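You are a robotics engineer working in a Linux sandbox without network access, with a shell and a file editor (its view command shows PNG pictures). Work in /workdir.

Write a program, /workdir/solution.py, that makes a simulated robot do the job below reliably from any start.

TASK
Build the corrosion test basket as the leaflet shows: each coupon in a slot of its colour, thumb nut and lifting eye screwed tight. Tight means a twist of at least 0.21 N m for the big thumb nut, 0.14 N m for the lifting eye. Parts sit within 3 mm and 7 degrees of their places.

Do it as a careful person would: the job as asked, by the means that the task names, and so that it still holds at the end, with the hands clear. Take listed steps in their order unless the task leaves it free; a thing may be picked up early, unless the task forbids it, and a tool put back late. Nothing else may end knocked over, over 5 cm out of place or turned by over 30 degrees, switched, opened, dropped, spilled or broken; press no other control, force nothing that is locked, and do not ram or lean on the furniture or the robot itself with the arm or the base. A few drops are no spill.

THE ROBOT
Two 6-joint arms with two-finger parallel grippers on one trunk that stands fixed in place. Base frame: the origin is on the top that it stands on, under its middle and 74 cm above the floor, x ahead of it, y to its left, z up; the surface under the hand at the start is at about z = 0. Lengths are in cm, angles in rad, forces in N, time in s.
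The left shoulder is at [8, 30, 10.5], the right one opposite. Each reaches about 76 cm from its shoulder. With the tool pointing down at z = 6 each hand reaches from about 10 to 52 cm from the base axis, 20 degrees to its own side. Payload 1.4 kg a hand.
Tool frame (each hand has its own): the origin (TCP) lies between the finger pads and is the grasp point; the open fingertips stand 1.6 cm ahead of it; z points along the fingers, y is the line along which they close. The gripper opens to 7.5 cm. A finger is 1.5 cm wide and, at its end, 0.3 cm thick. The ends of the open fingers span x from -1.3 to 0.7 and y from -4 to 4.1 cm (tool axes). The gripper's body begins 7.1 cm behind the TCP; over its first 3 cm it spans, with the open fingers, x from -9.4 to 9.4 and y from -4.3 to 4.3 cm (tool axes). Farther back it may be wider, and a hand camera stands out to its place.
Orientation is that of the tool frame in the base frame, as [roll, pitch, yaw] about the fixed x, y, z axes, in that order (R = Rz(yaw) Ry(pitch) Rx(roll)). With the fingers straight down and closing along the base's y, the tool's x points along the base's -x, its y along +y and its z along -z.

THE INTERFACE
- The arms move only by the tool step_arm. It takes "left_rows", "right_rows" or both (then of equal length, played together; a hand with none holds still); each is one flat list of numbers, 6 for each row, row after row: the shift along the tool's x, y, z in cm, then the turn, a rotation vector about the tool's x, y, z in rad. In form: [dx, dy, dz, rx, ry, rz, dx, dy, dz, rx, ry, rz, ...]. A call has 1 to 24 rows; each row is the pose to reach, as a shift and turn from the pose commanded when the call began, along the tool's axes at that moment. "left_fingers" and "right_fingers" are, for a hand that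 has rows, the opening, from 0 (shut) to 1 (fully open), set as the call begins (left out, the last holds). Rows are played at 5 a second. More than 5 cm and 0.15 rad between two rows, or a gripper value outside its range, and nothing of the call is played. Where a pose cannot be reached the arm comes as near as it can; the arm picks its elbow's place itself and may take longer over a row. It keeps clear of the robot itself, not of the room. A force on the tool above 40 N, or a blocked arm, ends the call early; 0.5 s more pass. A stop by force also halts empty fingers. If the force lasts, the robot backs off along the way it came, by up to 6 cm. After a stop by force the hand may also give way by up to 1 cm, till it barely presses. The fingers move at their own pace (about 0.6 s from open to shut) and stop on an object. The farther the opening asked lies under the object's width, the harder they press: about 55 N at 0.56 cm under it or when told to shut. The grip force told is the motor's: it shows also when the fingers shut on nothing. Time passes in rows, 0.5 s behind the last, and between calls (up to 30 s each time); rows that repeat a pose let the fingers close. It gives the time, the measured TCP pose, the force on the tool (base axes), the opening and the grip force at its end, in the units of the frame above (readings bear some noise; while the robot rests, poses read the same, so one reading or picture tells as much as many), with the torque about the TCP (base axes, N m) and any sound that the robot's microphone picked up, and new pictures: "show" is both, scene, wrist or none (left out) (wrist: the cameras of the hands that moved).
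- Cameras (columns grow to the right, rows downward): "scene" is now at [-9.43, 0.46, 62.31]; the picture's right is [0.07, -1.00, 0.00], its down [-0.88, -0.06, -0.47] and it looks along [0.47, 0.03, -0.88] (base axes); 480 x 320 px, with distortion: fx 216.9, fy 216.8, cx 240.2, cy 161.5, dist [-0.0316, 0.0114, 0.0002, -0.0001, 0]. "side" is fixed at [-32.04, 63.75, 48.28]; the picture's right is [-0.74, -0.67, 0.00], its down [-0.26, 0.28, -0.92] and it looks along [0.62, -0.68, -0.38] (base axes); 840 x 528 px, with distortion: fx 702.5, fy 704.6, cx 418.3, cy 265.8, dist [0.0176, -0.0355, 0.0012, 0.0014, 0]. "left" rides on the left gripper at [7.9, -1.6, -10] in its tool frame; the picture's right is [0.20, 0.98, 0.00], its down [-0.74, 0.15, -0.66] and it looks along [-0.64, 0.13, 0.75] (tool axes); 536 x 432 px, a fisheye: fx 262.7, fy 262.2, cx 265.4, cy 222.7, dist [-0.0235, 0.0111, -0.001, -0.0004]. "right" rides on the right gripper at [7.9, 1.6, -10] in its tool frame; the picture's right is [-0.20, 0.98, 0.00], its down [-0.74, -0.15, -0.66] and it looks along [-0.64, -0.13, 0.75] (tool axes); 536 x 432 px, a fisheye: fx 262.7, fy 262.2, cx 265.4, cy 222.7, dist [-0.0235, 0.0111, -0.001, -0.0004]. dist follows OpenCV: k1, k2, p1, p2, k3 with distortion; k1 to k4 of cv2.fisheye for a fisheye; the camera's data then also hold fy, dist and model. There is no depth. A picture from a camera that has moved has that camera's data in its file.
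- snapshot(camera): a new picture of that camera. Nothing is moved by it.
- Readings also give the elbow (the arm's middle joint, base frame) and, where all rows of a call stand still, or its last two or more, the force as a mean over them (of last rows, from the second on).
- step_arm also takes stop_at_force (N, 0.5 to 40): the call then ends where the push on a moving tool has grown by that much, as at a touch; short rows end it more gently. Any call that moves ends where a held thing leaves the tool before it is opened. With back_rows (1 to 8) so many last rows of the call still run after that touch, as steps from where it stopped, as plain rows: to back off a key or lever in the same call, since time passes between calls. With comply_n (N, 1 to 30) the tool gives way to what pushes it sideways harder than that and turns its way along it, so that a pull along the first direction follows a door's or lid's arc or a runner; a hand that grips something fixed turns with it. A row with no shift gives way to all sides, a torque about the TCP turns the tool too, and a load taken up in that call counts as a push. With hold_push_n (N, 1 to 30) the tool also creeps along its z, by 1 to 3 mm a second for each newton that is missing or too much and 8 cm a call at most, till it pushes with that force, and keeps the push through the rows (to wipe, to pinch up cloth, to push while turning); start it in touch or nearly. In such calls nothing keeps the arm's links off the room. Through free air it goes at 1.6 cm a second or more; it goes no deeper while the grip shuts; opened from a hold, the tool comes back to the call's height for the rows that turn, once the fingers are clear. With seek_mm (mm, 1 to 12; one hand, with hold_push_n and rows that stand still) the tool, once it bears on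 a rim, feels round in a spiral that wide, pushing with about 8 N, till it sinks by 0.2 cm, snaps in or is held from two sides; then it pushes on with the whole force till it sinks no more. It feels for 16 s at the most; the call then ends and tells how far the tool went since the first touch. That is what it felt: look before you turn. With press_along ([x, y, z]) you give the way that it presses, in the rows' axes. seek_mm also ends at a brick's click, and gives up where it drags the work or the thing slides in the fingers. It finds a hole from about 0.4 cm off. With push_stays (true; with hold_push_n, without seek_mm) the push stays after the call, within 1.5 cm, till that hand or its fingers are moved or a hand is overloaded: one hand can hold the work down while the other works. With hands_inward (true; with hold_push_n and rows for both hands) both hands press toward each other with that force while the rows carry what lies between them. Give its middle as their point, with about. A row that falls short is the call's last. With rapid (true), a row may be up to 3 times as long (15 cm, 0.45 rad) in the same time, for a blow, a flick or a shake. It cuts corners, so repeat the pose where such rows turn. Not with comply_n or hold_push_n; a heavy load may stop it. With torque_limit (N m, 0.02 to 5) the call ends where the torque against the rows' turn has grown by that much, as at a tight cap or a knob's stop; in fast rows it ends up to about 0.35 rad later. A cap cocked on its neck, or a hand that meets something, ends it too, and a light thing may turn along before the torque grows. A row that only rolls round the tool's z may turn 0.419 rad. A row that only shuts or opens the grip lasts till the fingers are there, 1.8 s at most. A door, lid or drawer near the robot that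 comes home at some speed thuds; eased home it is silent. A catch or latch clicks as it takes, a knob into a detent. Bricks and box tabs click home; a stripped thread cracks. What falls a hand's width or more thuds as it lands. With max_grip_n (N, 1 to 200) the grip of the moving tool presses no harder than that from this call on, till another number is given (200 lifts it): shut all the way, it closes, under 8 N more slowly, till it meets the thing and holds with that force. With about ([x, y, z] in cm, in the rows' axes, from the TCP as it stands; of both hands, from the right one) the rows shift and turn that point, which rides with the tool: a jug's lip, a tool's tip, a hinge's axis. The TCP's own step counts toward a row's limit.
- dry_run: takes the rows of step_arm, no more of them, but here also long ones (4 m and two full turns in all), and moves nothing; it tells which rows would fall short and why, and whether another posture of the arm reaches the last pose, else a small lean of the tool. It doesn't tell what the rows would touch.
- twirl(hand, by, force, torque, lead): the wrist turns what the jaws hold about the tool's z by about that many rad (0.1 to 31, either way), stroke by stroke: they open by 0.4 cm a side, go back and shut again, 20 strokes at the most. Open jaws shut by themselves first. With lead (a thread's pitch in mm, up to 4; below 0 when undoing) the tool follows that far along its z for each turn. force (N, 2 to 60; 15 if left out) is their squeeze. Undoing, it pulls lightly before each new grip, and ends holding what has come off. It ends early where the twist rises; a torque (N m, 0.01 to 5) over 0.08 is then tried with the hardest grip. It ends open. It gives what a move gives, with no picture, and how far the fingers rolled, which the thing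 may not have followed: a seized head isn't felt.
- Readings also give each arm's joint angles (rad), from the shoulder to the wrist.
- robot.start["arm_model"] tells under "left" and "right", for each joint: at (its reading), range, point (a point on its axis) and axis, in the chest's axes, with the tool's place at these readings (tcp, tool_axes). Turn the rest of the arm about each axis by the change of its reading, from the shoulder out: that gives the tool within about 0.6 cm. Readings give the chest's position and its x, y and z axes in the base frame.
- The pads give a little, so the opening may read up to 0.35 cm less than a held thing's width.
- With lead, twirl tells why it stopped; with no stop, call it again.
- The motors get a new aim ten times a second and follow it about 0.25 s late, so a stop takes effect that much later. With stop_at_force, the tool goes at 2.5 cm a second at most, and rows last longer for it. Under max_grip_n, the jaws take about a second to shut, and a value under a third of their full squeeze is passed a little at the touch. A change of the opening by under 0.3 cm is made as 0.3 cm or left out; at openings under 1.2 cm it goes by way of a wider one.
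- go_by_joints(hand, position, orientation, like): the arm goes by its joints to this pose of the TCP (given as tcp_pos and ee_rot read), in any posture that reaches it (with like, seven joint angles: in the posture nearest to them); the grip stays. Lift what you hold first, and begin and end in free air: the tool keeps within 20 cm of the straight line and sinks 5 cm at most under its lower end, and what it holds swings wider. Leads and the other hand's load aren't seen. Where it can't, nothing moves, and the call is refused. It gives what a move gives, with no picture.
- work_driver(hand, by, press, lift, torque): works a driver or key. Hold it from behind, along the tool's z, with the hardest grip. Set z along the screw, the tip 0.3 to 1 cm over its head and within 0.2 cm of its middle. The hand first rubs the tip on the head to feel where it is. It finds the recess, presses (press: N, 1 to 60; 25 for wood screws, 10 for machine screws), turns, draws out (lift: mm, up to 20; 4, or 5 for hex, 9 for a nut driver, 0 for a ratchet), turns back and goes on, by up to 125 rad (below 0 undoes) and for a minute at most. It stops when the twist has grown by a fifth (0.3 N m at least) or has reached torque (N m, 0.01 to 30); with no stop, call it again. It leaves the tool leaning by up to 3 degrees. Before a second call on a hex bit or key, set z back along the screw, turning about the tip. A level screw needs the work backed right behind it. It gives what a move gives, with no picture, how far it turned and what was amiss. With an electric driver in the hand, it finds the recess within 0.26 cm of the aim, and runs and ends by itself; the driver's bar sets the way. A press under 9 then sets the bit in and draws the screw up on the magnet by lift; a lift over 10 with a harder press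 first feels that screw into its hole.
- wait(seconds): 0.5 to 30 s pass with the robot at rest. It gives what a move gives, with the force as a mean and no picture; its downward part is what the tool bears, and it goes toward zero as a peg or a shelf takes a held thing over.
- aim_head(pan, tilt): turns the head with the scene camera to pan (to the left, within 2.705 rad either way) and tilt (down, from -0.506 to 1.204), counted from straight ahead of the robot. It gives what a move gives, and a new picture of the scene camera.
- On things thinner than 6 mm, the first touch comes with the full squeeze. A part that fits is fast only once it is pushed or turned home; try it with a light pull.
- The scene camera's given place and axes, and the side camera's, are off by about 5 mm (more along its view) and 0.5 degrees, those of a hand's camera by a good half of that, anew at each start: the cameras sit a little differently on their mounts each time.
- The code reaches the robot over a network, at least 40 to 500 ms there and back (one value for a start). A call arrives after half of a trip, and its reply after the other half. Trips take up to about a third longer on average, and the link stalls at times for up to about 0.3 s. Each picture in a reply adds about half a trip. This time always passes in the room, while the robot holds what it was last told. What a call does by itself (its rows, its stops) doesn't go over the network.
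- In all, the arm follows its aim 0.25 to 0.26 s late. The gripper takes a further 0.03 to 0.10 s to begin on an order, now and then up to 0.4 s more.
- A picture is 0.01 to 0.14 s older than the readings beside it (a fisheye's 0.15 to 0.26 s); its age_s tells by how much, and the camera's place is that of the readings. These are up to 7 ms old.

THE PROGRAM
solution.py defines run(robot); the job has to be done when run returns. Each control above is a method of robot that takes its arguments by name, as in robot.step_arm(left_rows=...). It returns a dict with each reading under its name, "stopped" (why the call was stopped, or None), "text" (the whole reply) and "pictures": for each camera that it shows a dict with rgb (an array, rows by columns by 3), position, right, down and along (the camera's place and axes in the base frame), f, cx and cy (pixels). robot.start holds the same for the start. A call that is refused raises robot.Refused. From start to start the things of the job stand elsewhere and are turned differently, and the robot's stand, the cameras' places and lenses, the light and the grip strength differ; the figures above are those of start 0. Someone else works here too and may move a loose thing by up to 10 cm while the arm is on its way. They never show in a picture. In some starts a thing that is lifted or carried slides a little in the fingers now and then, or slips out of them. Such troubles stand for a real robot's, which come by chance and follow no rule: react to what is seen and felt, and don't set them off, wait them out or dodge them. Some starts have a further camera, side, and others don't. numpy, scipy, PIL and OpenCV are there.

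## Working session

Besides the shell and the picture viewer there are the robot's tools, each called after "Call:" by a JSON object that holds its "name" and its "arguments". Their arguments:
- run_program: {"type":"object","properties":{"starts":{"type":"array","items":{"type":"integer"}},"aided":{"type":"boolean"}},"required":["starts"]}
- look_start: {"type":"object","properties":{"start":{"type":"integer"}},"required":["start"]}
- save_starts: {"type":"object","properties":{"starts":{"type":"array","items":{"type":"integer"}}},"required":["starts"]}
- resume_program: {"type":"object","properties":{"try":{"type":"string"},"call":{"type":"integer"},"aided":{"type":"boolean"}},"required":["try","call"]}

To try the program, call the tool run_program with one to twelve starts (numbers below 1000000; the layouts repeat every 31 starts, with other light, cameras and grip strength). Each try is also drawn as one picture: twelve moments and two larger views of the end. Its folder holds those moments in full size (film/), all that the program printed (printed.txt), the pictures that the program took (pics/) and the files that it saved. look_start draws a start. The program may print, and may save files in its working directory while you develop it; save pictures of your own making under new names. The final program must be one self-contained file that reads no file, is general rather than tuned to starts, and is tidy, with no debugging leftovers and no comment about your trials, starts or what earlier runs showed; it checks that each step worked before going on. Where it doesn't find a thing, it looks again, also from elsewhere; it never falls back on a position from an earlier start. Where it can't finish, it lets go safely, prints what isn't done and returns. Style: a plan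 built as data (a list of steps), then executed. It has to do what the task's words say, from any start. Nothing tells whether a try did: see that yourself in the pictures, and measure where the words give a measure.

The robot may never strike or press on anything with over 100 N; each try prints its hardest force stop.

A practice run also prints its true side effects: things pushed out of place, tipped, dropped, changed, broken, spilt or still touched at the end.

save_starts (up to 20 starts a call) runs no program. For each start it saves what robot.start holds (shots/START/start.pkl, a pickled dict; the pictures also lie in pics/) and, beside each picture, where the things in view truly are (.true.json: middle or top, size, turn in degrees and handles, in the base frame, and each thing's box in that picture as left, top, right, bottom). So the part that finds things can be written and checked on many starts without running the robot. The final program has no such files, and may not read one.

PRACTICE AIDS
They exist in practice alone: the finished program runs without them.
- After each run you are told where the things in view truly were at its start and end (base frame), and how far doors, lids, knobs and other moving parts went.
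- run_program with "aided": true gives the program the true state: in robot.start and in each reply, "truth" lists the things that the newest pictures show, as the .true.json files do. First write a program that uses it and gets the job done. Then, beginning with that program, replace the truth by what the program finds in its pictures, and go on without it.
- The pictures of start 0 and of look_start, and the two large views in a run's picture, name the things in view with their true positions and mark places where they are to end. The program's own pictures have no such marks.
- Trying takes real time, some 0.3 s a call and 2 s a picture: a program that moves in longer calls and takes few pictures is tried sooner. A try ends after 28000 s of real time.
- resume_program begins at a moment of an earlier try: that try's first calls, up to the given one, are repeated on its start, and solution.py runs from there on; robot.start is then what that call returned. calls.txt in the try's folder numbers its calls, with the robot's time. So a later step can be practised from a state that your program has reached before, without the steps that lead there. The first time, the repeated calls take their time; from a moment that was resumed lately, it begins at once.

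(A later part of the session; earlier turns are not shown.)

```bash
cd /workdir && cat src/h_plan.py
```

```text
# ---------------------------------------------------------------- choosing grips

PAD = np.array([0.05, 0.0, 1.1])
YAWS = np.arange(24) * 15 * DEG


# A part's weight (N), and after how many steps of yaw it looks the same again.
TRAITS = {"foot": (12.3, 24), "carrier": (3.3, 24), "sleeve": (0.0, 1), "coupon": (0.3, 12), "guard": (0.4, 1),
          "keeper": (1.0, 8), "washer": (0.0, 1), "nut": (0.4, 1), "eye": (0.4, 1)}


class Handle:
    """Ways to hold a kind of part where it is so wide: for each height and lean, one at each yaw of the tool.

    The heights are the fingertips' on a part that stands. With clearance they are the pads', and the fingers reach
    no farther than that past the axis of a part that lies. Keyed parts are held at those yaws only."""

    def __init__(self, kind, heights, width, keyed=range(24), leans=range(-30, 51, 10), clearance=None, final=True):
        self.width, self.final = width, final
        self.weight, self.symmetry = TRAITS[kind]
        self.squeeze = 60 if self.weight > 1.5 else 35
        self.hover = KINDS[kind][1][-1][-1] - min(heights) + 1.2
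        self.press = 0.4 * (kind == "washer" or (clearance or 1) < 0.6)
        holds = [self.hold(height, lean * DEG, clearance) for height in heights for lean in leans]
        self.holds = np.array([[at(0, 0, 0, yaw) @ hold for yaw in YAWS] for hold in holds])
        balls = hand_balls("left", width + 1.8)
        points = balls[:, :3] @ np.swapaxes(self.holds[..., :3, :3], -1, -2) + self.holds[..., None, :3, 3]
        room = distances(points, np.array(Thing(kind, kind, np.eye(4)).blocks())).min(-1) - balls[:, 3]
        self.usable = (room / needed_room(balls)).min(-1) > 0.7
        self.usable[:, [i for i in range(24) if i not in keyed]] = False

    @staticmethod
    def hold(height, lean, clearance):
        T = tool(height * UP, 0, lean) @ pose(-PAD)
        if clearance is None:
            return moved(T, (0.45 * np.cos(lean) + 0.62 * abs(np.sin(lean))) * UP)
        reach = np.max(np.sign(lean) * apply(T, FINGER_BALLS[:, :3])[:, 0] + FINGER_BALLS[:, 3])
        return moved(T, (-np.sign(lean) * max(reach + 0.07 - clearance, 0), 0, 0))

    def fits(self, gap):
        """Whether fingers that have shut to this gap hold the part."""
        return gap > 0.06 and abs(gap - self.width + 0.08) < 0.35


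def needed_room(balls):
    """The fingertips may come closer to things than the rest of the hand."""
    return 0.12 + 0.07 * np.linalg.norm(balls[:, :3] - PAD, axis=1) * (balls[:, 2] < 0.5)


STANDING_HANDLES = {
    "foot": Handle("foot", [10.5], 0.8),
    "carrier": Handle("carrier", [2.05], 2.4, leans=(-25, -20, -15, 0, 15, 30, 45)),
    "sleeve": Handle("sleeve", [2.3], 1.8),
    "coupon": Handle("coupon", [5.4], 0.3, (0, 12), range(-30, 51, 5)),
    "guard": Handle("guard", [5.6], 1.0),
    "keeper": Handle("keeper", [1.05], 2.4),
    "washer": Handle("washer", [0.1], 2.5),
    "nut": Handle("nut", [0.25], 3.2),
}
ACROSS = [sign * lean for sign in (1, -1) for lean in (50, 57, 65, 75, 90, 105, 120)]
LYING_HANDLES = {
    "sleeve": [Handle("sleeve", [2.9], 1.8, (6, 18), ACROSS, 0.9)],
    "coupon": [Handle("coupon", [5.9, 3.5], 2.0, (6, 18), ACROSS, 0.15), Handle("coupon", [5.9], 0.3, (0, 12), ACROSS, 1.0)],
    "guard": [Handle("guard", [5.9, 3.8, 1.5], 1.0, (6, 18), ACROSS, 0.5)],
    "eye": [Handle("eye", [EYE_RING], 3.1, (6, 18), (80, 85, 90, 100, 110), np.inf),
            Handle("eye", [0.9], 2.1, (5, 6, 7, 17, 18, 19), (*range(-140, -59, 10), *range(60, 141, 10)), np.inf, False)],
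}
TURNING_HANDLES = {"nut": STANDING_HANDLES["nut"], "eye": Handle("eye", [0.8], 2.1, (0, 12), range(-10, 21, 5), np.inf)}
STROKE_GAP = 5.2
BEST_STATION = np.array([21.0, 1.0])


def penalty(merit):
    """What a grip of this merit costs when ways of doing the whole job are compared."""
    return (2.6 - merit) ** 2 + 8 * max(1 - merit, 0) if merit else 50


class Goal:
    """A pose for a part on a bearer (None: the bench), reached from rise above. No grip for it beats its worth."""

    def __init__(self, T, bearer, rise, worth=3.0):
        self.pose, self.bearer, self.rise, self.worth = T, bearer, rise, worth
        self.merits = {}


class Grip:
    """An arm, a handle, one of its holds (the tool's pose in the part's axes), and the part's pose and bearer to be."""

    def __init__(self, merit, arm=None, handle=None, hold=None, goal=None, bearer=None):
        self.merit, self.arm, self.handle, self.hold, self.goal, self.bearer = merit, arm, handle, hold, goal, bearer


def best_of(grips):
    return max(grips, key=lambda grip: grip.merit, default=Grip(0.0))


class Planner:
    """Finds the arm and the grip that suit a part both where it is and where it is to go."""

    def __init__(self, bench):
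        self.bench = bench

    def merits(self, arm, thing, tools, width, spare, rise):
        """How well each tool pose suits a grip of this width, opened by spare, reached from rise above; 0: not at all."""
        slack = np.minimum(arm.slack(tools), arm.slack(moved(tools, rise * UP)))
        merits, reached = np.zeros(len(tools)), slack > 0.04
        if reached.any():
            balls = np.r_[hand_balls(arm.side, width + spare), finger_balls(width)]
            room = self.bench.room(tools[reached], balls, self.bench.obstacles(arm, self.bench.family(thing)))
            ratio = room / needed_room(balls)
            tips, rest = ratio[:, balls[:, 2] > 0.5].min(1), ratio[:, balls[:, 2] <= 0.5].min(1)
            lean = np.arccos(np.clip(-tools[reached, 2, 2], -1, 1))
            ease = np.minimum(slack[reached] / 0.2, 1) + np.minimum(rest / 2, 1) + 0.6 - 0.5 * lean
            merits[reached] = np.maximum(ease, 0) * np.clip((rest - 0.4) / 0.5, 0, 1) ** 2 * (tips > 0.3)
        return merits

    def rate(self, arm, thing, handle, T, rise, wanted, spare):
        """The merits of the handle's wanted holds on the thing at pose T."""
        merits = np.zeros(wanted.shape)
        merits[wanted] = self.merits(arm, thing, T @ handle.holds[wanted], handle.width, spare, rise)
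        return merits

    @staticmethod
    def handles(thing, T):
        return LYING_HANDLES[thing.kind] if tilt_of(T) > 0.3 else [STANDING_HANDLES[thing.kind]]

    def picks(self, arm, thing, handle, T, wanted=True):
        return self.rate(arm, thing, handle, T, 3.0 if tilt_of(T) > 0.3 else handle.hover, handle.usable & wanted, 1.8)

    def places(self, arm, thing, handle, goal):
        """The merits of the handle's holds at the goal, for each turn of the part that looks the same there."""
        if (arm, handle) not in goal.merits:
            shifts = range(0, 24, handle.symmetry if goal.bearer else 24)
            wanted = np.any([np.roll(handle.usable, shift, 1) for shift in shifts], 0) & (handle.final or not goal.bearer)
            merits = np.minimum(self.rate(arm, thing, handle, goal.pose, goal.rise, wanted, 0.9), goal.worth)
            goal.merits[arm, handle] = np.array([np.roll(merits, -shift, 1) for shift in shifts])
        return goal.merits[arm, handle]

    def direct(self, thing, goals, T=None):
        """The best grip for taking the thing from where it is, or from the pose T, straight to one of the goals."""
        T, grips = thing.grounded if T is None else T, []
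        for arm in self.bench.arms.values() if goals else ():
            for handle in self.handles(thing, T):
                places = [self.places(arm, thing, handle, goal) for goal in goals]
                picks = self.picks(arm, thing, handle, T, np.concatenate(places).any(0))
                for goal, merits in zip(goals, places):
                    least = np.minimum(picks, merits)
                    merits = (least > 0) * (0.7 * least + 0.15 * (picks + merits))
                    turn, row, yaw = np.unravel_index(merits.argmax(), merits.shape)
                    grips.append(Grip(min(merits.max(), goal.worth), arm, handle, handle.holds[row, yaw],
                                      goal.pose @ at(0, 0, 0, YAWS[turn * handle.symmetry]), goal.bearer))
        return best_of(grips)

    def as_held(self, thing, goal, rise):
        """Of the poses that look the same as the goal, the best one for a thing as it is held; None if none will do."""
        goals = np.array([goal @ at(0, 0, 0, yaw) for yaw in YAWS[::thing.bearer.handle.symmetry]])
        merits = self.merits(thing.bearer, thing, goals @ inv(thing.local), thing.bearer.handle.width, 0.9, rise)
        return goals[merits.argmax()] if merits.any() else None

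    def free_places(self, radius, but):
        """Places between the arms where a thing of this radius can stand, and the room around it there."""
        places = np.array([(x, y, 0.5) for x in np.arange(12, 42, 1.5) for y in np.arange(-24, 24.1, 1.5)])
        blocks = self.bench.obstacles(but=but)[1:]
        blocks[:, 5] = 0
        room = np.minimum(distances(places, blocks).min(1), self.bench.clutter[cells_of(places)] - 2) - radius
        return places[room > 1.2, :2], room[room > 1.2]

    def detour(self, thing, goals, aside=0.0):
        """The best grip for putting the thing down, at least aside from the first goal, where it can go on from."""
        radius = max(thing.shape[0][4], 2.5, thing.shape[-1][-1] / 2)
        spots, room = self.free_places(radius, self.bench.family(thing))
        reach = np.array([np.linalg.norm(spots - shoulder[:2], axis=1) for shoulder in SHOULDERS.values()])
        order = np.argsort(np.maximum(reach.max(0), 38) - 2 * np.minimum(room, 6))
        best, tried = Grip(0.0), []
        for spot in spots[order]:
            if len(tried) == 12 or best.merit > 1.5:
                break
            if norm(spot - goals[0].pose[:2, 3]) > aside and all(norm(spot - other) > 5 for other in tried):
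                tried.append(spot)
                stops = [Goal(T, None, 3.0, 0.85 * self.direct(thing, goals, T).merit)
                         for yaw in YAWS[::2] for T in at_rest(thing.kind, at(*spot, 0, yaw))]
                best = best_of([best, self.direct(thing, [stop for stop in stops if stop.worth > best.merit])])
        return best

    def way(self, thing, goal):
        """The first grip on the thing's way to the goal: straight there, or by a seat in the rack or the bench."""
        rack, goals = self.bench.things["rack"], [goal]
        if self.direct(thing, goals).merit < 1.2 and thing.kind in ("coupon", "guard"):
            taken = [part.local[:3, 3] for part in self.bench.borne_by(rack)]
            goals += [Goal(rack.pose @ seat, rack, 2.2, 0.85 * self.direct(thing, [goal], rack.pose @ seat).merit)
                      for kind, seat in RACK_SEATS.values()
                      if kind == thing.kind and all(norm(seat[:3, 3] - place) > 1 for place in taken)]
        grip = self.direct(thing, goals)
        return best_of([grip, self.detour(thing, goals)]) if grip.merit < 1.0 and thing.bearer is None else grip

    def choose(self, thing, goal):
        """The first grip on the best way to the goal, with either end for its top if the thing's ends are alike."""
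        grip = self.way(thing, goal)
        if thing.lying and thing.kind in REVERSIBLE:
            thing.reverse()
            other = self.way(thing, goal)
            if other.merit > grip.merit:
                return other
            thing.reverse()
        return grip

    def stroke(self, thing, T):
        """The best arm and hold for half turns of a part at T; the hold is the one in the middle of the stroke."""
        handle, grips = TURNING_HANDLES[thing.kind], []
        for arm in self.bench.arms.values():
            wanted = np.tile(handle.usable.any(1)[:, None], 24)
            merits = self.rate(arm, thing, handle, T, 0.0, wanted, STROKE_GAP - handle.width)
            merits = np.min([np.roll(merits, shift, 1) for shift in range(-6, 7)], 0)
            grips.append(Grip(merits.max(), arm, handle, handle.holds.reshape(-1, 4, 4)[merits.argmax()]))
        return best_of(grips)

    def viewpoints(self, thing, arms):
        """Arms and tool poses for a clear look at a thing, the best first and each well apart from the others."""
        bench, target, options = self.bench, thing.middle, []
        solids = [solid for other in bench.things.values() if other.root is not thing.root for solid in other.solids(other.pose)]
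        marks = apply(thing.pose, thing.balls()[:, :3]) + 0.5 * UP if thing.lying else target[None] + 0.5 * UP
        back = {"rack": 17, "foot": 15, "carrier": 11, "keeper": 11}.get(thing.kind, 8) + 4 * (not thing.sighted)
        for arm in arms:
            choices = np.array([(yaw, lean) for yaw in range(-90, 91, 15) for lean in range(0, 61, 10)]) * DEG
            tools = np.array([tool(target, heading(arm.side, target) + yaw, lean) @ at(0, 0, -back) for yaw, lean in choices])
            slack = arm.slack(tools)
            room = bench.room(tools, bench.balls(arm, Arm.OPEN), bench.obstacles(arm)).min(1)
            merit = (np.minimum(slack / 0.3, 1) + np.minimum(room / 4, 1) - 0.2 * np.abs(choices[:, 0])
                     - np.abs(choices[:, 1] - 0.35) - 0.02 * norm(target - SHOULDERS[arm.side]) - 0.6 * arm.parked)
            for i in np.flatnonzero((slack > 0.08) & (room > 2.3)):
                unseen = np.mean([hidden((tools[i] @ arm.mount)[:3, 3], marks, solids, margin) for margin in (0.2, 1.0)])
                options.append((merit[i] - 4 * unseen, arm, tools[i]))
        chosen = []
        for _, arm, T in sorted(options, key=lambda option: -option[0]):
            if all(norm((T @ arm.mount - S @ other.mount)[:3, 3]) > 9 for other, S in chosen):
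                chosen.append((arm, T))
        return chosen

    def aiming_poses(self, arm, thing, entry):
        """Tool poses near the part's entry from which the camera sees past what the hand holds, the best first.

        The end of a slender part should show against the bare bench."""
        bench, options = self.bench, []
        asides = (7.5, 10.5, 13.5) if thing.shape[0][4] > 3 else (0.5, 2.5, 4.0, 5.5)
        standing = [solid for other in bench.things.values() if not other.held for solid in other.solids(other.pose)]
        shifts = [polar(aside, yaw, rise) for aside in asides for yaw in YAWS[::2] for rise in (1.6, 3.0)]
        tools = np.array([moved(entry, shift) @ inv(thing.local) for shift in shifts])
        room = bench.room(tools, bench.balls(arm, arm.gap), bench.obstacles(arm)).min(1)
        marks = [polar(5.6, yaw, 2.0) for yaw in YAWS[::2]] + [z * UP for z in (6, 9, 12, 14.5)]
        marks = np.r_[apply(bench.things["foot"].pose, marks), [entry[:3, 3]] * 4]
        for T, shift, slack, free in zip(tools, shifts, arm.slack(tools), room):
            if slack > 0.03 and free > 0.3:
                camera = T @ arm.mount
                solids = [solid_at(T, solid) for solid in hand_solids(arm.gap)] + thing.solids(T @ thing.local)
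                ahead = apply(inv(camera), marks)
                clear = ~hidden(camera[:3, 3], marks, solids, 0.2) & (np.hypot(*ahead.T[:2]) < 1.1 * ahead[:, 2])
                merit = 5 * min(clear.mean(), 0.75) + min(slack / 0.2, 1) + min(free, 1) - 0.13 * norm(shift)
                if thing.kind in ("coupon", "guard"):
                    ends = apply(T @ thing.local, np.outer([-1.5, -0.7, 0, 1, 2.5], UP))
                    merit -= hidden(camera[:3, 3], ends, standing, 0.4).mean()
                    merit -= hidden(camera[:3, 3], 3 * ends[:3] - 2 * camera[:3, 3], standing, 0.4).mean()
                options.append((merit, T))
        chosen = []
        for _, T in sorted(options, key=lambda option: -option[0]):
            if all(norm((T - other)[:3, 3]) > 3 for other in chosen):
                chosen.append(T)
        return chosen

    def rehearse(self, steps, station, limit):
        """The cost of the steps with the foot at this station; gives up at the limit."""
        things, cost = self.bench.things, 0.0
        before = [(thing, thing.local, thing.bearer) for thing in things.values()]
        things["foot"].local = station
        for step in steps:
            if cost >= limit:
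                break
            thing = things[step.part]
            goal = Goal(things[step.on].pose @ step.seat, things[step.on], step.depth + 0.8)
            if step.action == "screw":
                merit = self.stroke(thing, goal.pose).merit
            else:
                merit = self.direct(thing, [goal]).merit
                by_detour = 0.45 * max(merits.max() for merits in goal.merits.values())
                if merit < by_detour and thing.bearer is None:
                    liftable = max(self.picks(arm, thing, handle, thing.grounded).max() for arm, handle in goal.merits)
                    merit = max(merit, min(0.45 * liftable, by_detour))
            thing.local, thing.bearer = step.seat, things[step.on]
            cost += penalty(merit)
        for thing, local, bearer in before:
            thing.local, thing.bearer = local, bearer
        return cost

    def clearing(self, steps):
        """A part that lies where the foot would stand best, and a grip that moves it aside; None if there is none."""
        things = self.bench.things
        gap = lambda step: norm(things[step.part].middle[:2] - BEST_STATION) - things[step.part].shape[0][4]
        for step in sorted((step for step in steps if step.action == "fit"), key=gap):
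            thing = things[step.part]
            if thing.bearer is None and gap(step) < 9:
                goal = Goal(at(*BEST_STATION) @ step.seat, things[step.on], step.depth + 0.8)
                grip = self.detour(thing, [goal], 11 + thing.shape[0][4])
                if grip.merit > 0.85:
                    return thing, grip
        return None

    def station(self, steps):
        """Where to build: a grip that moves the foot there (None where it stands well as it is), and the cost."""
        foot = self.bench.things["foot"]
        spots, room = self.free_places(6.0, [foot])
        left, right = (np.linalg.norm(spots - shoulder[:2], axis=1) for shoulder in SHOULDERS.values())
        awkward = (np.maximum(left - 35, 0) + np.maximum(right - 32, 0) + np.maximum(26 - np.minimum(left, right), 0)
                   + np.maximum(18 - spots[:, 0], 0) + np.maximum(3 - room, 0))
        best, least, tried = None, self.rehearse(steps, foot.pose, np.inf) - 1.0, []
        for spot in spots[np.argsort(awkward)]:
            if len(tried) >= (5 if least < 5.5 else 12 if least < 9 else 30):
                break
            if all(norm(spot - other) > 3.5 for other in tried):
                tried.append(spot)
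                for yaws in YAWS.reshape(6, 4).T:
                    grips = [self.direct(foot, [Goal(at(*spot, 0, yaw_of(foot.pose) + yaw), None, 5.5)]) for yaw in yaws]
                    options = [(0.3 * penalty(grip.merit), grip) for grip in grips if grip.merit]
                    if options:
                        cost, grip = min(options, key=lambda pair: pair[0] + self.rehearse(steps[:1], pair[1].goal, np.inf))
                        cost += self.rehearse(steps, grip.goal, least - cost)
                        if cost < least:
                            best, least = grip, cost
        return best, least
```

```bash
cd /workdir && cat src/j_skills.py src/k_job.py
```

```text
# ---------------------------------------------------------------- handling the parts

PECKS = [np.zeros(3)] * 2 + [polar(radius, i * 2 * PI / count + radius) for radius, count in ((0.17, 6), (0.33, 8))
                             for i in range(count)]
PITCH, RACK_DEPTH = 0.125, 1.4
ATTEMPTS = 6
WIGGLES = np.array([0, 2, -2, 4, -4, 6, -6, 9, -9]) * DEG


class Builder:
    """Carries out the steps of the plan."""

    def __init__(self, robot, plan):
        self.bench, self.plan = Bench(robot), plan
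        self.eyes, self.planner = Eyes(self.bench), Planner(self.bench)
        self.things, self.arms = self.bench.things, list(self.bench.arms.values())
        self.backdrop = None

    # ------------------------------------------------------------ finding things

    def calibrate(self, step):
        """Finds how the cameras sit on the hands, and takes the arms out of the head's view."""
        for arm in self.arms:
            if not arm.parked:
                if not self.eyes.find_mount(arm, arm.look()):
                    self.eyes.find_mount(arm, arm.look())
                arm.follow(np.linspace(arm.joints, PARKED * [0, 1, 1, 1, 1, 1], 6)[1:])
                self.bench.park(arm)

    def find(self, step):
        """Finds everything, has a close look at it, and numbers the coupons like the slots of their colours."""
        self.survey([name for name in LOOKS if name not in self.things or not self.things[name].sighted])
        small = sorted(("sleeve", "nut", "eye"), key=lambda name: -self.things[name].middle[1])
        left = [name for name in small if self.things[name].middle[1] > 0]
        orders = {}
        for name in ["keeper", "carrier", "foot", *left, "rack", *small[len(left):]]:
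            arm, view = self.locate(self.things[name])
            if name in ("carrier", "rack"):
                orders[name] = self.sort_by_metal(arm, view, self.things[name])
        coupons = [thing for thing in self.things.values() if thing.kind == "coupon"]
        for slot, seat in zip(orders["carrier"], [coupons[i].local for i in orders["rack"]]):
            coupons[slot].local = seat

    def sort_by_metal(self, arm, view, thing):
        """The numbers of the two copper, the two brass and the two steel slots or coupons."""
        tints = self.eyes.tints(arm, view, thing)
        for arm, T in self.planner.viewpoints(thing, self.arms)[1:5] + [(None, None)]:
            redness, greenness = tints.T
            by_redness = np.argsort(-redness)
            order = sorted(by_redness[:4], key=lambda i: greenness[i] - redness[i]) + list(by_redness[4:])
            if -np.diff(redness[by_redness])[3] > 0.25 and np.diff((greenness - redness)[order])[1] > 0.08 and np.isfinite(tints).all():
                return [int(i) for pair in np.reshape(order, (3, 2)) for i in sorted(pair)]
            if arm:
                self.bench.go(arm, T)
                view = self.eyes.look(arm, thing)
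                if self.eyes.see(arm, view, thing):
                    fresh = self.eyes.tints(arm, view, thing)
                    tints = np.where(np.isnan(fresh), tints, fresh)
        raise Trouble(f"cannot tell the colours on the {thing.name}")

    def survey(self, names, doubted=()):
        """Finds these things roughly by their colours, less readily at the doubted places."""
        missing, best = list(names), {name: (0.2, None) for name in names}
        for number, survey in enumerate(self.eyes.outlooks()):
            survey.explain([row for thing in self.things.values() if thing.root.name not in missing for row in thing.blocks()])
            for name in list(missing):
                discs = [part for part in self.bench.family(self.things[name]) if part.kind in ("carrier", "keeper")] \
                    if name == "foot" and name in self.things else []
                for T, likeness in survey.candidates(name, max([part.middle[2] for part in discs], default=None)):
                    likeness *= 0.5 ** sum(norm(T[:2, 3] - place) < 2.5 for place in doubted)
                    if likeness > best[name][0]:
                        best[name] = likeness, T @ at(0, 0, 0, yaw_of(self.things[name].pose) if discs else 0)
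                if best[name][1] is not None:
                    thing = self.bench.add(name, at_rest(name, best[name][1])[0])
                    survey.explain([row for member in self.bench.family(thing) for row in member.blocks()])
                if best[name][0] > 0.5:
                    missing.remove(name)
            if number == 0 and len(names) == len(LOOKS):
                self.bench.clutter, self.backdrop = survey.clutter(), survey
            if not missing:
                break
        lost = [name for name in names if best[name][1] is None]
        if lost:
            raise Trouble("cannot find the " + ", ".join(lost))

    def look_at(self, thing, arms, tries=2):
        """Looks at a thing from above, and from elsewhere if it is not seen. Returns the arm and its view, or None."""
        for arm, T in self.planner.viewpoints(thing, arms)[:tries]:
            self.bench.go(arm, T, None if self.bench.borne_by(arm) else Arm.OPEN)
            view = self.eyes.look(arm, thing)
            if self.eyes.see(arm, view, thing):
                return arm, view
            if self.eyes.survey().is_bare(thing.middle):
                break
        return None

    def locate(self, thing):
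        """Has a close look at a thing on the bench, and searches for it if it is not where it was."""
        doubted = []
        for attempt in range(5):
            if attempt and thing.kind in RESTS:
                return self.hunt(thing)
            if attempt:
                self.survey([thing.name], doubted[1:])
            seen = self.look_at(thing, self.arms)
            if seen:
                return seen
            doubted.append(thing.middle[:2])
        raise Trouble(f"cannot make out the {thing.name}")

    def inspect(self, thing, xy):
        """Looks at a place from two sides. Returns an arm and its view if the small part is there, however it lies."""
        flat = np.array([row for row in self.bench.obstacles(but=[thing]) if max(row[3:5]) > 5 and 0.5 < row[6] < 4])
        tops = [0.0, *flat[distances(np.r_[xy, 1.0], flat) < 4, 6]]
        self.bench.add(thing.name, at_rest(thing.kind, at(*xy, max(tops)))[0])
        surveys = []
        for arm, T in self.planner.viewpoints(thing, self.arms)[:2]:
            self.bench.go(arm, T, Arm.OPEN)
            surveys.append(self.eyes.single_out(self.eyes.survey(arm), thing, 0.25))
        T, match = Silhouettes(thing.kind, surveys).find(xy, tops, 4.0) if surveys else (None, 0.0)
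        if match < 0.3:
            return None
        self.bench.add(thing.name, T)
        return (arm, surveys[-1].view) if self.eyes.see(arm, surveys[-1].view, thing) else self.look_at(thing, self.arms)

    def hunt(self, thing):
        """Searches the bench for a small part, by the patches of its colours."""
        last, tried = thing.middle, []
        for number, survey in enumerate(self.eyes.outlooks()):
            self.eyes.single_out(survey, thing, 0.5)
            places = patches(survey, thing.kind, last, None if number else self.backdrop)[:2 if number else 3]
            for xy in places + [last[:2]]:
                if all(norm(xy - other) > 3 for other in tried):
                    tried.append(xy)
                    seen = self.inspect(thing, xy)
                    if seen:
                        return seen
                    self.bench.add(thing.name, at_rest(thing.kind, at(*last[:2]))[0])
        raise Trouble(f"cannot find the {thing.name}")

    def review(self):
        """Finds again whatever has left its place on the bench."""
        scene = self.eyes.survey()
        gone = [thing for thing in self.bench.borne_by(None) if scene.is_bare(thing.middle)]
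        large = [thing.name for thing in gone if thing.kind not in RESTS]
        if large:
            self.survey(large)
        for thing in gone:
            self.locate(thing)

    # ------------------------------------------------------------ taking and leaving

    def pick(self, thing, grip):
        """Takes hold of a thing and lifts it, unless it turns out to be elsewhere."""
        arm, handle, planned = grip.arm, grip.handle, thing.pose
        arm.handle, rise = handle, 3.0 if thing.lying else handle.hover
        target = inv(grip.bearer.pose) @ grip.goal if grip.bearer else grip.goal
        self.bench.go(arm, moved(planned @ grip.hold, rise * UP), handle.width + 1.8)
        if not self.eyes.see(arm, self.eyes.look(arm, thing), thing.root):
            self.locate(thing.root)
            return
        change = twist(inv(planned) @ thing.pose)
        if norm(change[:3]) > 1.2 or norm(change[3:]) > 0.2:
            return
        T = thing.pose @ grip.hold
        if not arm.aim_known:
            arm.settle(moved(T, rise * UP), PAD, 1.0)
        arm.straight(moved(T, handle.press * UP), moved(T, rise * UP), pace=0.8)
        arm.settle(moved(T, handle.press * UP), PAD, 0.15)
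        if handle.press:
            arm.straight(moved(T, -handle.press * UP), moved(T, handle.press * UP), pace=0.3)
        arm.fingers(0, handle.squeeze, 5)
        thing.origin, thing.target = (thing.local, thing.bearer), (target, grip.bearer)
        off = twist(inv(arm.pose) @ thing.pose @ grip.hold) * [1, 0, 1, 0, 1, 0]
        thing.local, thing.bearer, arm.load = pose(off[:3], off[3:]) @ inv(grip.hold), arm, handle.weight
        if not handle.fits(arm.gap):
            raise Trouble(f"the fingers missed the {thing.name}")
        arm.straight(moved(arm.pose, 3.0 * UP), pace=0.7)

    def check_hold(self, thing):
        """Makes sure that the hand still has the thing, and sees how. Returns the picture."""
        arm = thing.bearer
        view = arm.look()
        if not arm.handle.fits(arm.gap):
            raise Trouble(f"the {thing.name} has slipped out of the fingers")
        self.eyes.see(arm, view, thing)
        return view

    def let_go(self, thing):
        """Opens the fingers where the thing rests at its target, and backs away."""
        arm, handle, T = thing.bearer, thing.bearer.handle, thing.bearer.pose
        arm.load = 0.0
        arm.play([arm.command_for(arm.joints)[0]] * 2)
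        arm.fingers(handle.width + 0.9, rows=2)
        thing.local, thing.bearer = thing.target
        self.bench.withdraw(arm, T, handle.hover)

    def put_down(self, thing):
        """Leaves a held thing at its target, which is a seat in the rack or a place on the bench."""
        arm, (goal, bearer) = thing.bearer, thing.target
        if bearer:
            self.insert(thing, RACK_DEPTH)
            self.let_go(thing)
            return
        self.bench.go(arm, moved(goal, 3.0 * UP) @ inv(thing.local))
        self.check_hold(thing)
        T = goal @ inv(thing.local)
        arm.straight(moved(T, -0.25 * UP), moved(T, 3.0 * UP), pace=0.5)
        self.let_go(thing)
        self.locate(self.bench.add(thing.name, goal))

    def fetch(self, step):
        """Takes the step's part in a grip that suits its place, after putting it down more handily if need be."""
        thing, base = self.things[step.part], self.things[step.on]
        for _ in range(8):
            if thing.held and thing.target[1] is base:
                T = self.planner.as_held(thing, base.pose @ step.seat, step.depth + 0.8)
                if T is not None:
                    thing.target = inv(base.pose) @ T, base
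                    return
                thing.target = thing.origin
            if thing.held:
                self.put_down(thing)
            self.review()
            grip = self.planner.choose(thing, Goal(base.pose @ step.seat, base, step.depth + 0.8))
            if not grip.merit:
                self.locate(thing.root)
                raise Trouble(f"no grip suits the {thing.name}")
            self.pick(thing, grip)
        raise Trouble(f"cannot get hold of the {thing.name}")

    # ------------------------------------------------------------ putting together

    def take_aim(self, thing, depth):
        """Sees the held part and its place in one picture, and brings it over that place."""
        arm, (seat, base) = thing.bearer, thing.target
        before = base.pose
        for T in self.planner.aiming_poses(arm, thing, base.pose @ seat @ at(0, 0, depth))[:3]:
            self.bench.go(arm, T)
            if self.eyes.see(arm, self.check_hold(thing), base.root):
                break
        else:
            if not self.look_at(base.root, [arm]):
                self.locate(base.root)
        if norm((base.pose - before)[:3, 3]) > 2.0:
            raise Trouble(f"the {base.name} has been moved")
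        self.bench.approach(arm, base.pose @ seat @ at(0, 0, depth + 1.0) @ inv(thing.local))

    def push_to(self, arm, thing, seat, height, pace):
        """Lowers the held part along the upright of its seat; returns by how much it stays above that height."""
        now = apply(inv(seat), thing.pose[:3, 3])[2]
        arm.straight(seat @ at(0, 0, height) @ inv(thing.local), seat @ at(0, 0, now) @ inv(thing.local), pace)
        return apply(inv(seat), thing.pose[:3, 3])[2] - height

    def enter(self, arm, thing, seat, height):
        """Holds the part just above the height at which it meets its guide, and tries whether it goes in."""
        T = seat @ at(0, 0, height + 0.35) @ inv(thing.local)
        arm.straight(T, pace=1.0)
        arm.settle(T, thing.local[:3, 3], 0.1)
        return self.push_to(arm, thing, seat, height - 1.0, 0.25) < 0.62

    def insert(self, thing, depth, catch=0.0):
        """Lowers the held part into its place; where it does not go in at once, tries a little to each side."""
        arm, (seat, base) = thing.bearer, thing.target
        for attempt, peck in enumerate(PECKS):
            if attempt < 2:
                self.take_aim(thing, depth)
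            goal = moved(base.pose @ seat, peck)
            if self.enter(arm, thing, goal, depth):
                break
            self.push_to(arm, thing, goal, depth + 0.8, 0.6)
        else:
            raise Trouble(f"the {thing.name} does not go into its place")
        for height in np.arange(depth - 3.5, catch + 0.9, -2.5):
            short = self.push_to(arm, thing, goal, height, 0.8)
            if short > 1.0 and not catch and height + short < depth - 2.5:
                return  # It binds on the rod in the grip, and slides home when the fingers ease.
            if short > 1.0:
                raise Trouble(f"the {thing.name} sticks on the rod")
        if catch:
            goal = next((goal @ at(0, 0, 0, yaw) for yaw in WIGGLES
                         if self.enter(arm, thing, goal @ at(0, 0, 0, yaw), catch)), goal)
        if self.push_to(arm, thing, goal, -0.45, 0.5) > (1.1 if catch else 1.5):
            raise Trouble(f"the {thing.name} does not go home")

    def confirm(self, arm, thing):
        if not (self.eyes.see(arm, arm.look(), thing) or self.look_at(thing, [arm], 3)):
            raise Trouble(f"the {thing.name} is not seen in its place")

    def fit(self, step):
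        """Puts a part in its place."""
        thing = self.things[step.part]
        if thing.bearer is not self.things[step.on]:
            self.fetch(step)
            self.insert(thing, step.depth, step.catch)
            self.let_go(thing)
        self.confirm(min(self.arms, key=lambda arm: arm.parked), thing)

    def sweep(self, arm, frame, hold, start, end):
        """Takes the tool round the upright of frame, from one angle to another."""
        angles = np.linspace(start, end, int(abs(end - start) / 0.3) + 2)[1:]
        arm.follow([arm.solve(frame @ at(0, 0, 0, angle) @ hold) for angle in angles], rapid=True)

    def screw(self, step):
        """Screws the part down in half turns, with smaller steps as the twist rises, until it is well past tight."""
        thing, base = self.things[step.part], self.things[step.on]
        grip = self.planner.stroke(thing, base.pose @ step.seat)
        if not grip.merit:
            raise Trouble(f"no hand can turn the {thing.name}")
        arm, hold, facing = grip.arm, grip.hold, np.arctan2(-grip.hold[0, 1], grip.hold[1, 1])
        arm.handle = grip.handle
        angle = wrap(yaw_of(inv(step.seat) @ thing.local) - facing, PI) if thing.kind == "eye" else PI / 2
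        self.bench.go(arm, base.pose @ step.seat @ at(0, 0, 0, angle) @ hold, STROKE_GAP)
        if not self.eyes.see(arm, arm.look(), base):
            self.locate(base)
            raise Trouble(f"the {base.name} is not where it was")
        frame, torque, strained = base.pose @ step.seat, 0.0, 0.0
        arm.settle(frame @ at(0, 0, 0, angle) @ hold, PAD)
        for _ in range(int(2 * step.depth / PITCH) + 8):
            arm.fingers(0, 60, 3)
            while angle > 1e-6 - PI / 2:
                turn = min(PI / 4 if torque < 0.5 * step.torque else 0.14, angle + PI / 2)
                self.sweep(arm, frame, hold, angle, angle - turn)
                angle, torque = angle - turn, arm.twisting()
                thing.local = at(*thing.local[:3, 3], yaw_of(step.seat) + facing + angle)
                strained = (strained + turn) * (torque > 1.2 * step.torque)
                if strained > 0.2 and (torque > step.torque + 0.15 or strained > 1.0):
                    arm.fingers(STROKE_GAP, rows=2)
                    thing.local[:3, 3] = step.seat[:3, 3]
                    self.bench.withdraw(arm, arm.pose, 3.0)
                    return self.confirm(arm, thing)
            arm.fingers(STROKE_GAP, rows=2)
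            self.sweep(arm, frame, hold, angle, PI / 2)
            angle = PI / 2
        raise Trouble(f"the {thing.name} does not get tight")

    def stand(self, step):
        """Stands the foot where the hands can work on it, after making room for it if need be."""
        foot, rest = self.things[step.part], self.plan[self.plan.index(step) + 1:]
        for attempt in range(8):
            thing = self.bench.held()
            if thing:
                self.put_down(thing)
            if thing is foot:
                return
            self.review()
            grip, cost = self.planner.station(rest)
            in_the_way = self.planner.clearing(rest) if cost > 20 and attempt < 4 else None
            if not in_the_way and not grip:
                return
            self.pick(*in_the_way or (foot, grip))
        raise Trouble("cannot get hold of the foot")

    # ------------------------------------------------------------ carrying out a step

    def recover(self, step):
        """Gets the hands clear after a mishap, and finds out what has become of the part that was held."""
        thing, arm = self.bench.held(), min(self.arms, key=lambda arm: arm.parked)
        places = [(local, bearer, bearer.pose @ local if bearer else local)
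                  for local, bearer in ((thing.target, thing.origin) if thing else ())]
        under = [place for place in places if norm((place[2] - thing.pose)[:2, 3]) < 3.0]
        if thing and arm.handle.fits(arm.gap):
            rise = places[0][2][2, 3] + step.depth + 1.0 - thing.pose[2, 3]
            if under and rise > 0:
                arm.straight(moved(arm.pose, rise * UP), pace=0.8)
            return
        if thing:
            fallen, arm.load = at_rest(thing.kind, at(*thing.middle[:2], 0, yaw_of(thing.pose)))[0], 0.0
            thing.local, thing.bearer = under[0][:2] if under else (fallen, None)
            if thing.bearer is None:
                self.bench.add(thing.name, thing.local)
        if arm.handle and not arm.parked:
            arm.fingers(max(arm.gap, arm.handle.width + 1.2))
            self.bench.withdraw(arm, arm.pose, arm.handle.hover)
        if thing and not (under and self.look_at(thing, [arm])):
            self.bench.add(thing.name, fallen)
            (self.hunt if thing.kind in RESTS else self.locate)(thing)

    def perform(self, step):
        """Carries out a step, and tries again after a mishap."""
        for attempt in range(ATTEMPTS):
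            try:
                if attempt:
                    self.recover(step)
                return getattr(self, step.action)(step)
            except Trouble:
                if attempt == ATTEMPTS - 1:
                    raise

    def finish(self, step):
        """Puts back whatever is still held, and takes both hands away."""
        thing = self.bench.held()
        if thing:
            thing.target = thing.origin
            self.put_down(thing)
        for arm in self.arms:
            self.bench.park(arm)


# ---------------------------------------------------------------- the plan

class Step:
    """One thing to do. seat is the part's place on the part that it goes on.

    It meets its guide at depth above the seat, and a pin or the rods' tips at catch above it."""

    def __init__(self, action, part, on=None, seat=None, depth=0.0, catch=0.0, torque=None):
        self.action, self.part, self.on, self.seat = action, part, on, seat
        self.depth, self.catch, self.torque = depth, catch, torque


PLAN = [
    Step("calibrate", "cameras"),
    Step("find", "parts"),
    Step("stand", "foot"),
    Step("fit", "carrier", "foot", at(0, 0, 1.5), depth=13.3, catch=1.5),
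    Step("fit", "sleeve", "foot", at(0, 0, 5.1), depth=9.7),
    *[Step("fit", f"coupon {i + 1}", "carrier", at(*polar(SLOT_RADIUS, i * PI / 3, 0.4), i * PI / 3), depth=1.4)
      for i in range(6)],
    *[Step("fit", f"guard rod {i + 1}", "carrier", at(*polar(HOLE_RADIUS, angle, 0.4)), depth=1.4)
      for i, angle in enumerate(HOLE_ANGLES)],
    Step("fit", "keeper", "foot", at(0, 0, 9.1), depth=5.7, catch=0.9),
    Step("fit", "washer", "foot", at(0, 0, 11.5), depth=3.3),
    Step("fit", "nut", "foot", at(0, 0, 12.85), depth=1.95),
    Step("screw", "nut", "foot", at(0, 0, 12.0), depth=0.85, torque=0.21),
    Step("fit", "eye", "foot", at(0, 0, 14.1), depth=0.7),
    Step("screw", "eye", "foot", at(0, 0, 13.6), depth=0.5, torque=0.14),
]
CLEAR_HANDS = Step("finish", "hands")


def run(robot):
    builder, to_do = Builder(robot, PLAN), list(PLAN)
    try:
        while to_do:
            builder.perform(to_do[0])
            del to_do[0]
        print("The basket is built, with the thumb nut and the lifting eye tight.")
    except Trouble as trouble:
        print(f"Stopped: {trouble}. Not done: " + ", ".join(f"{step.action} {step.part}" for step in to_do) + ".")
    try:
        builder.perform(CLEAR_HANDS)
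    except Trouble as trouble:
        print(f"The hands are not clear: {trouble}.")
```

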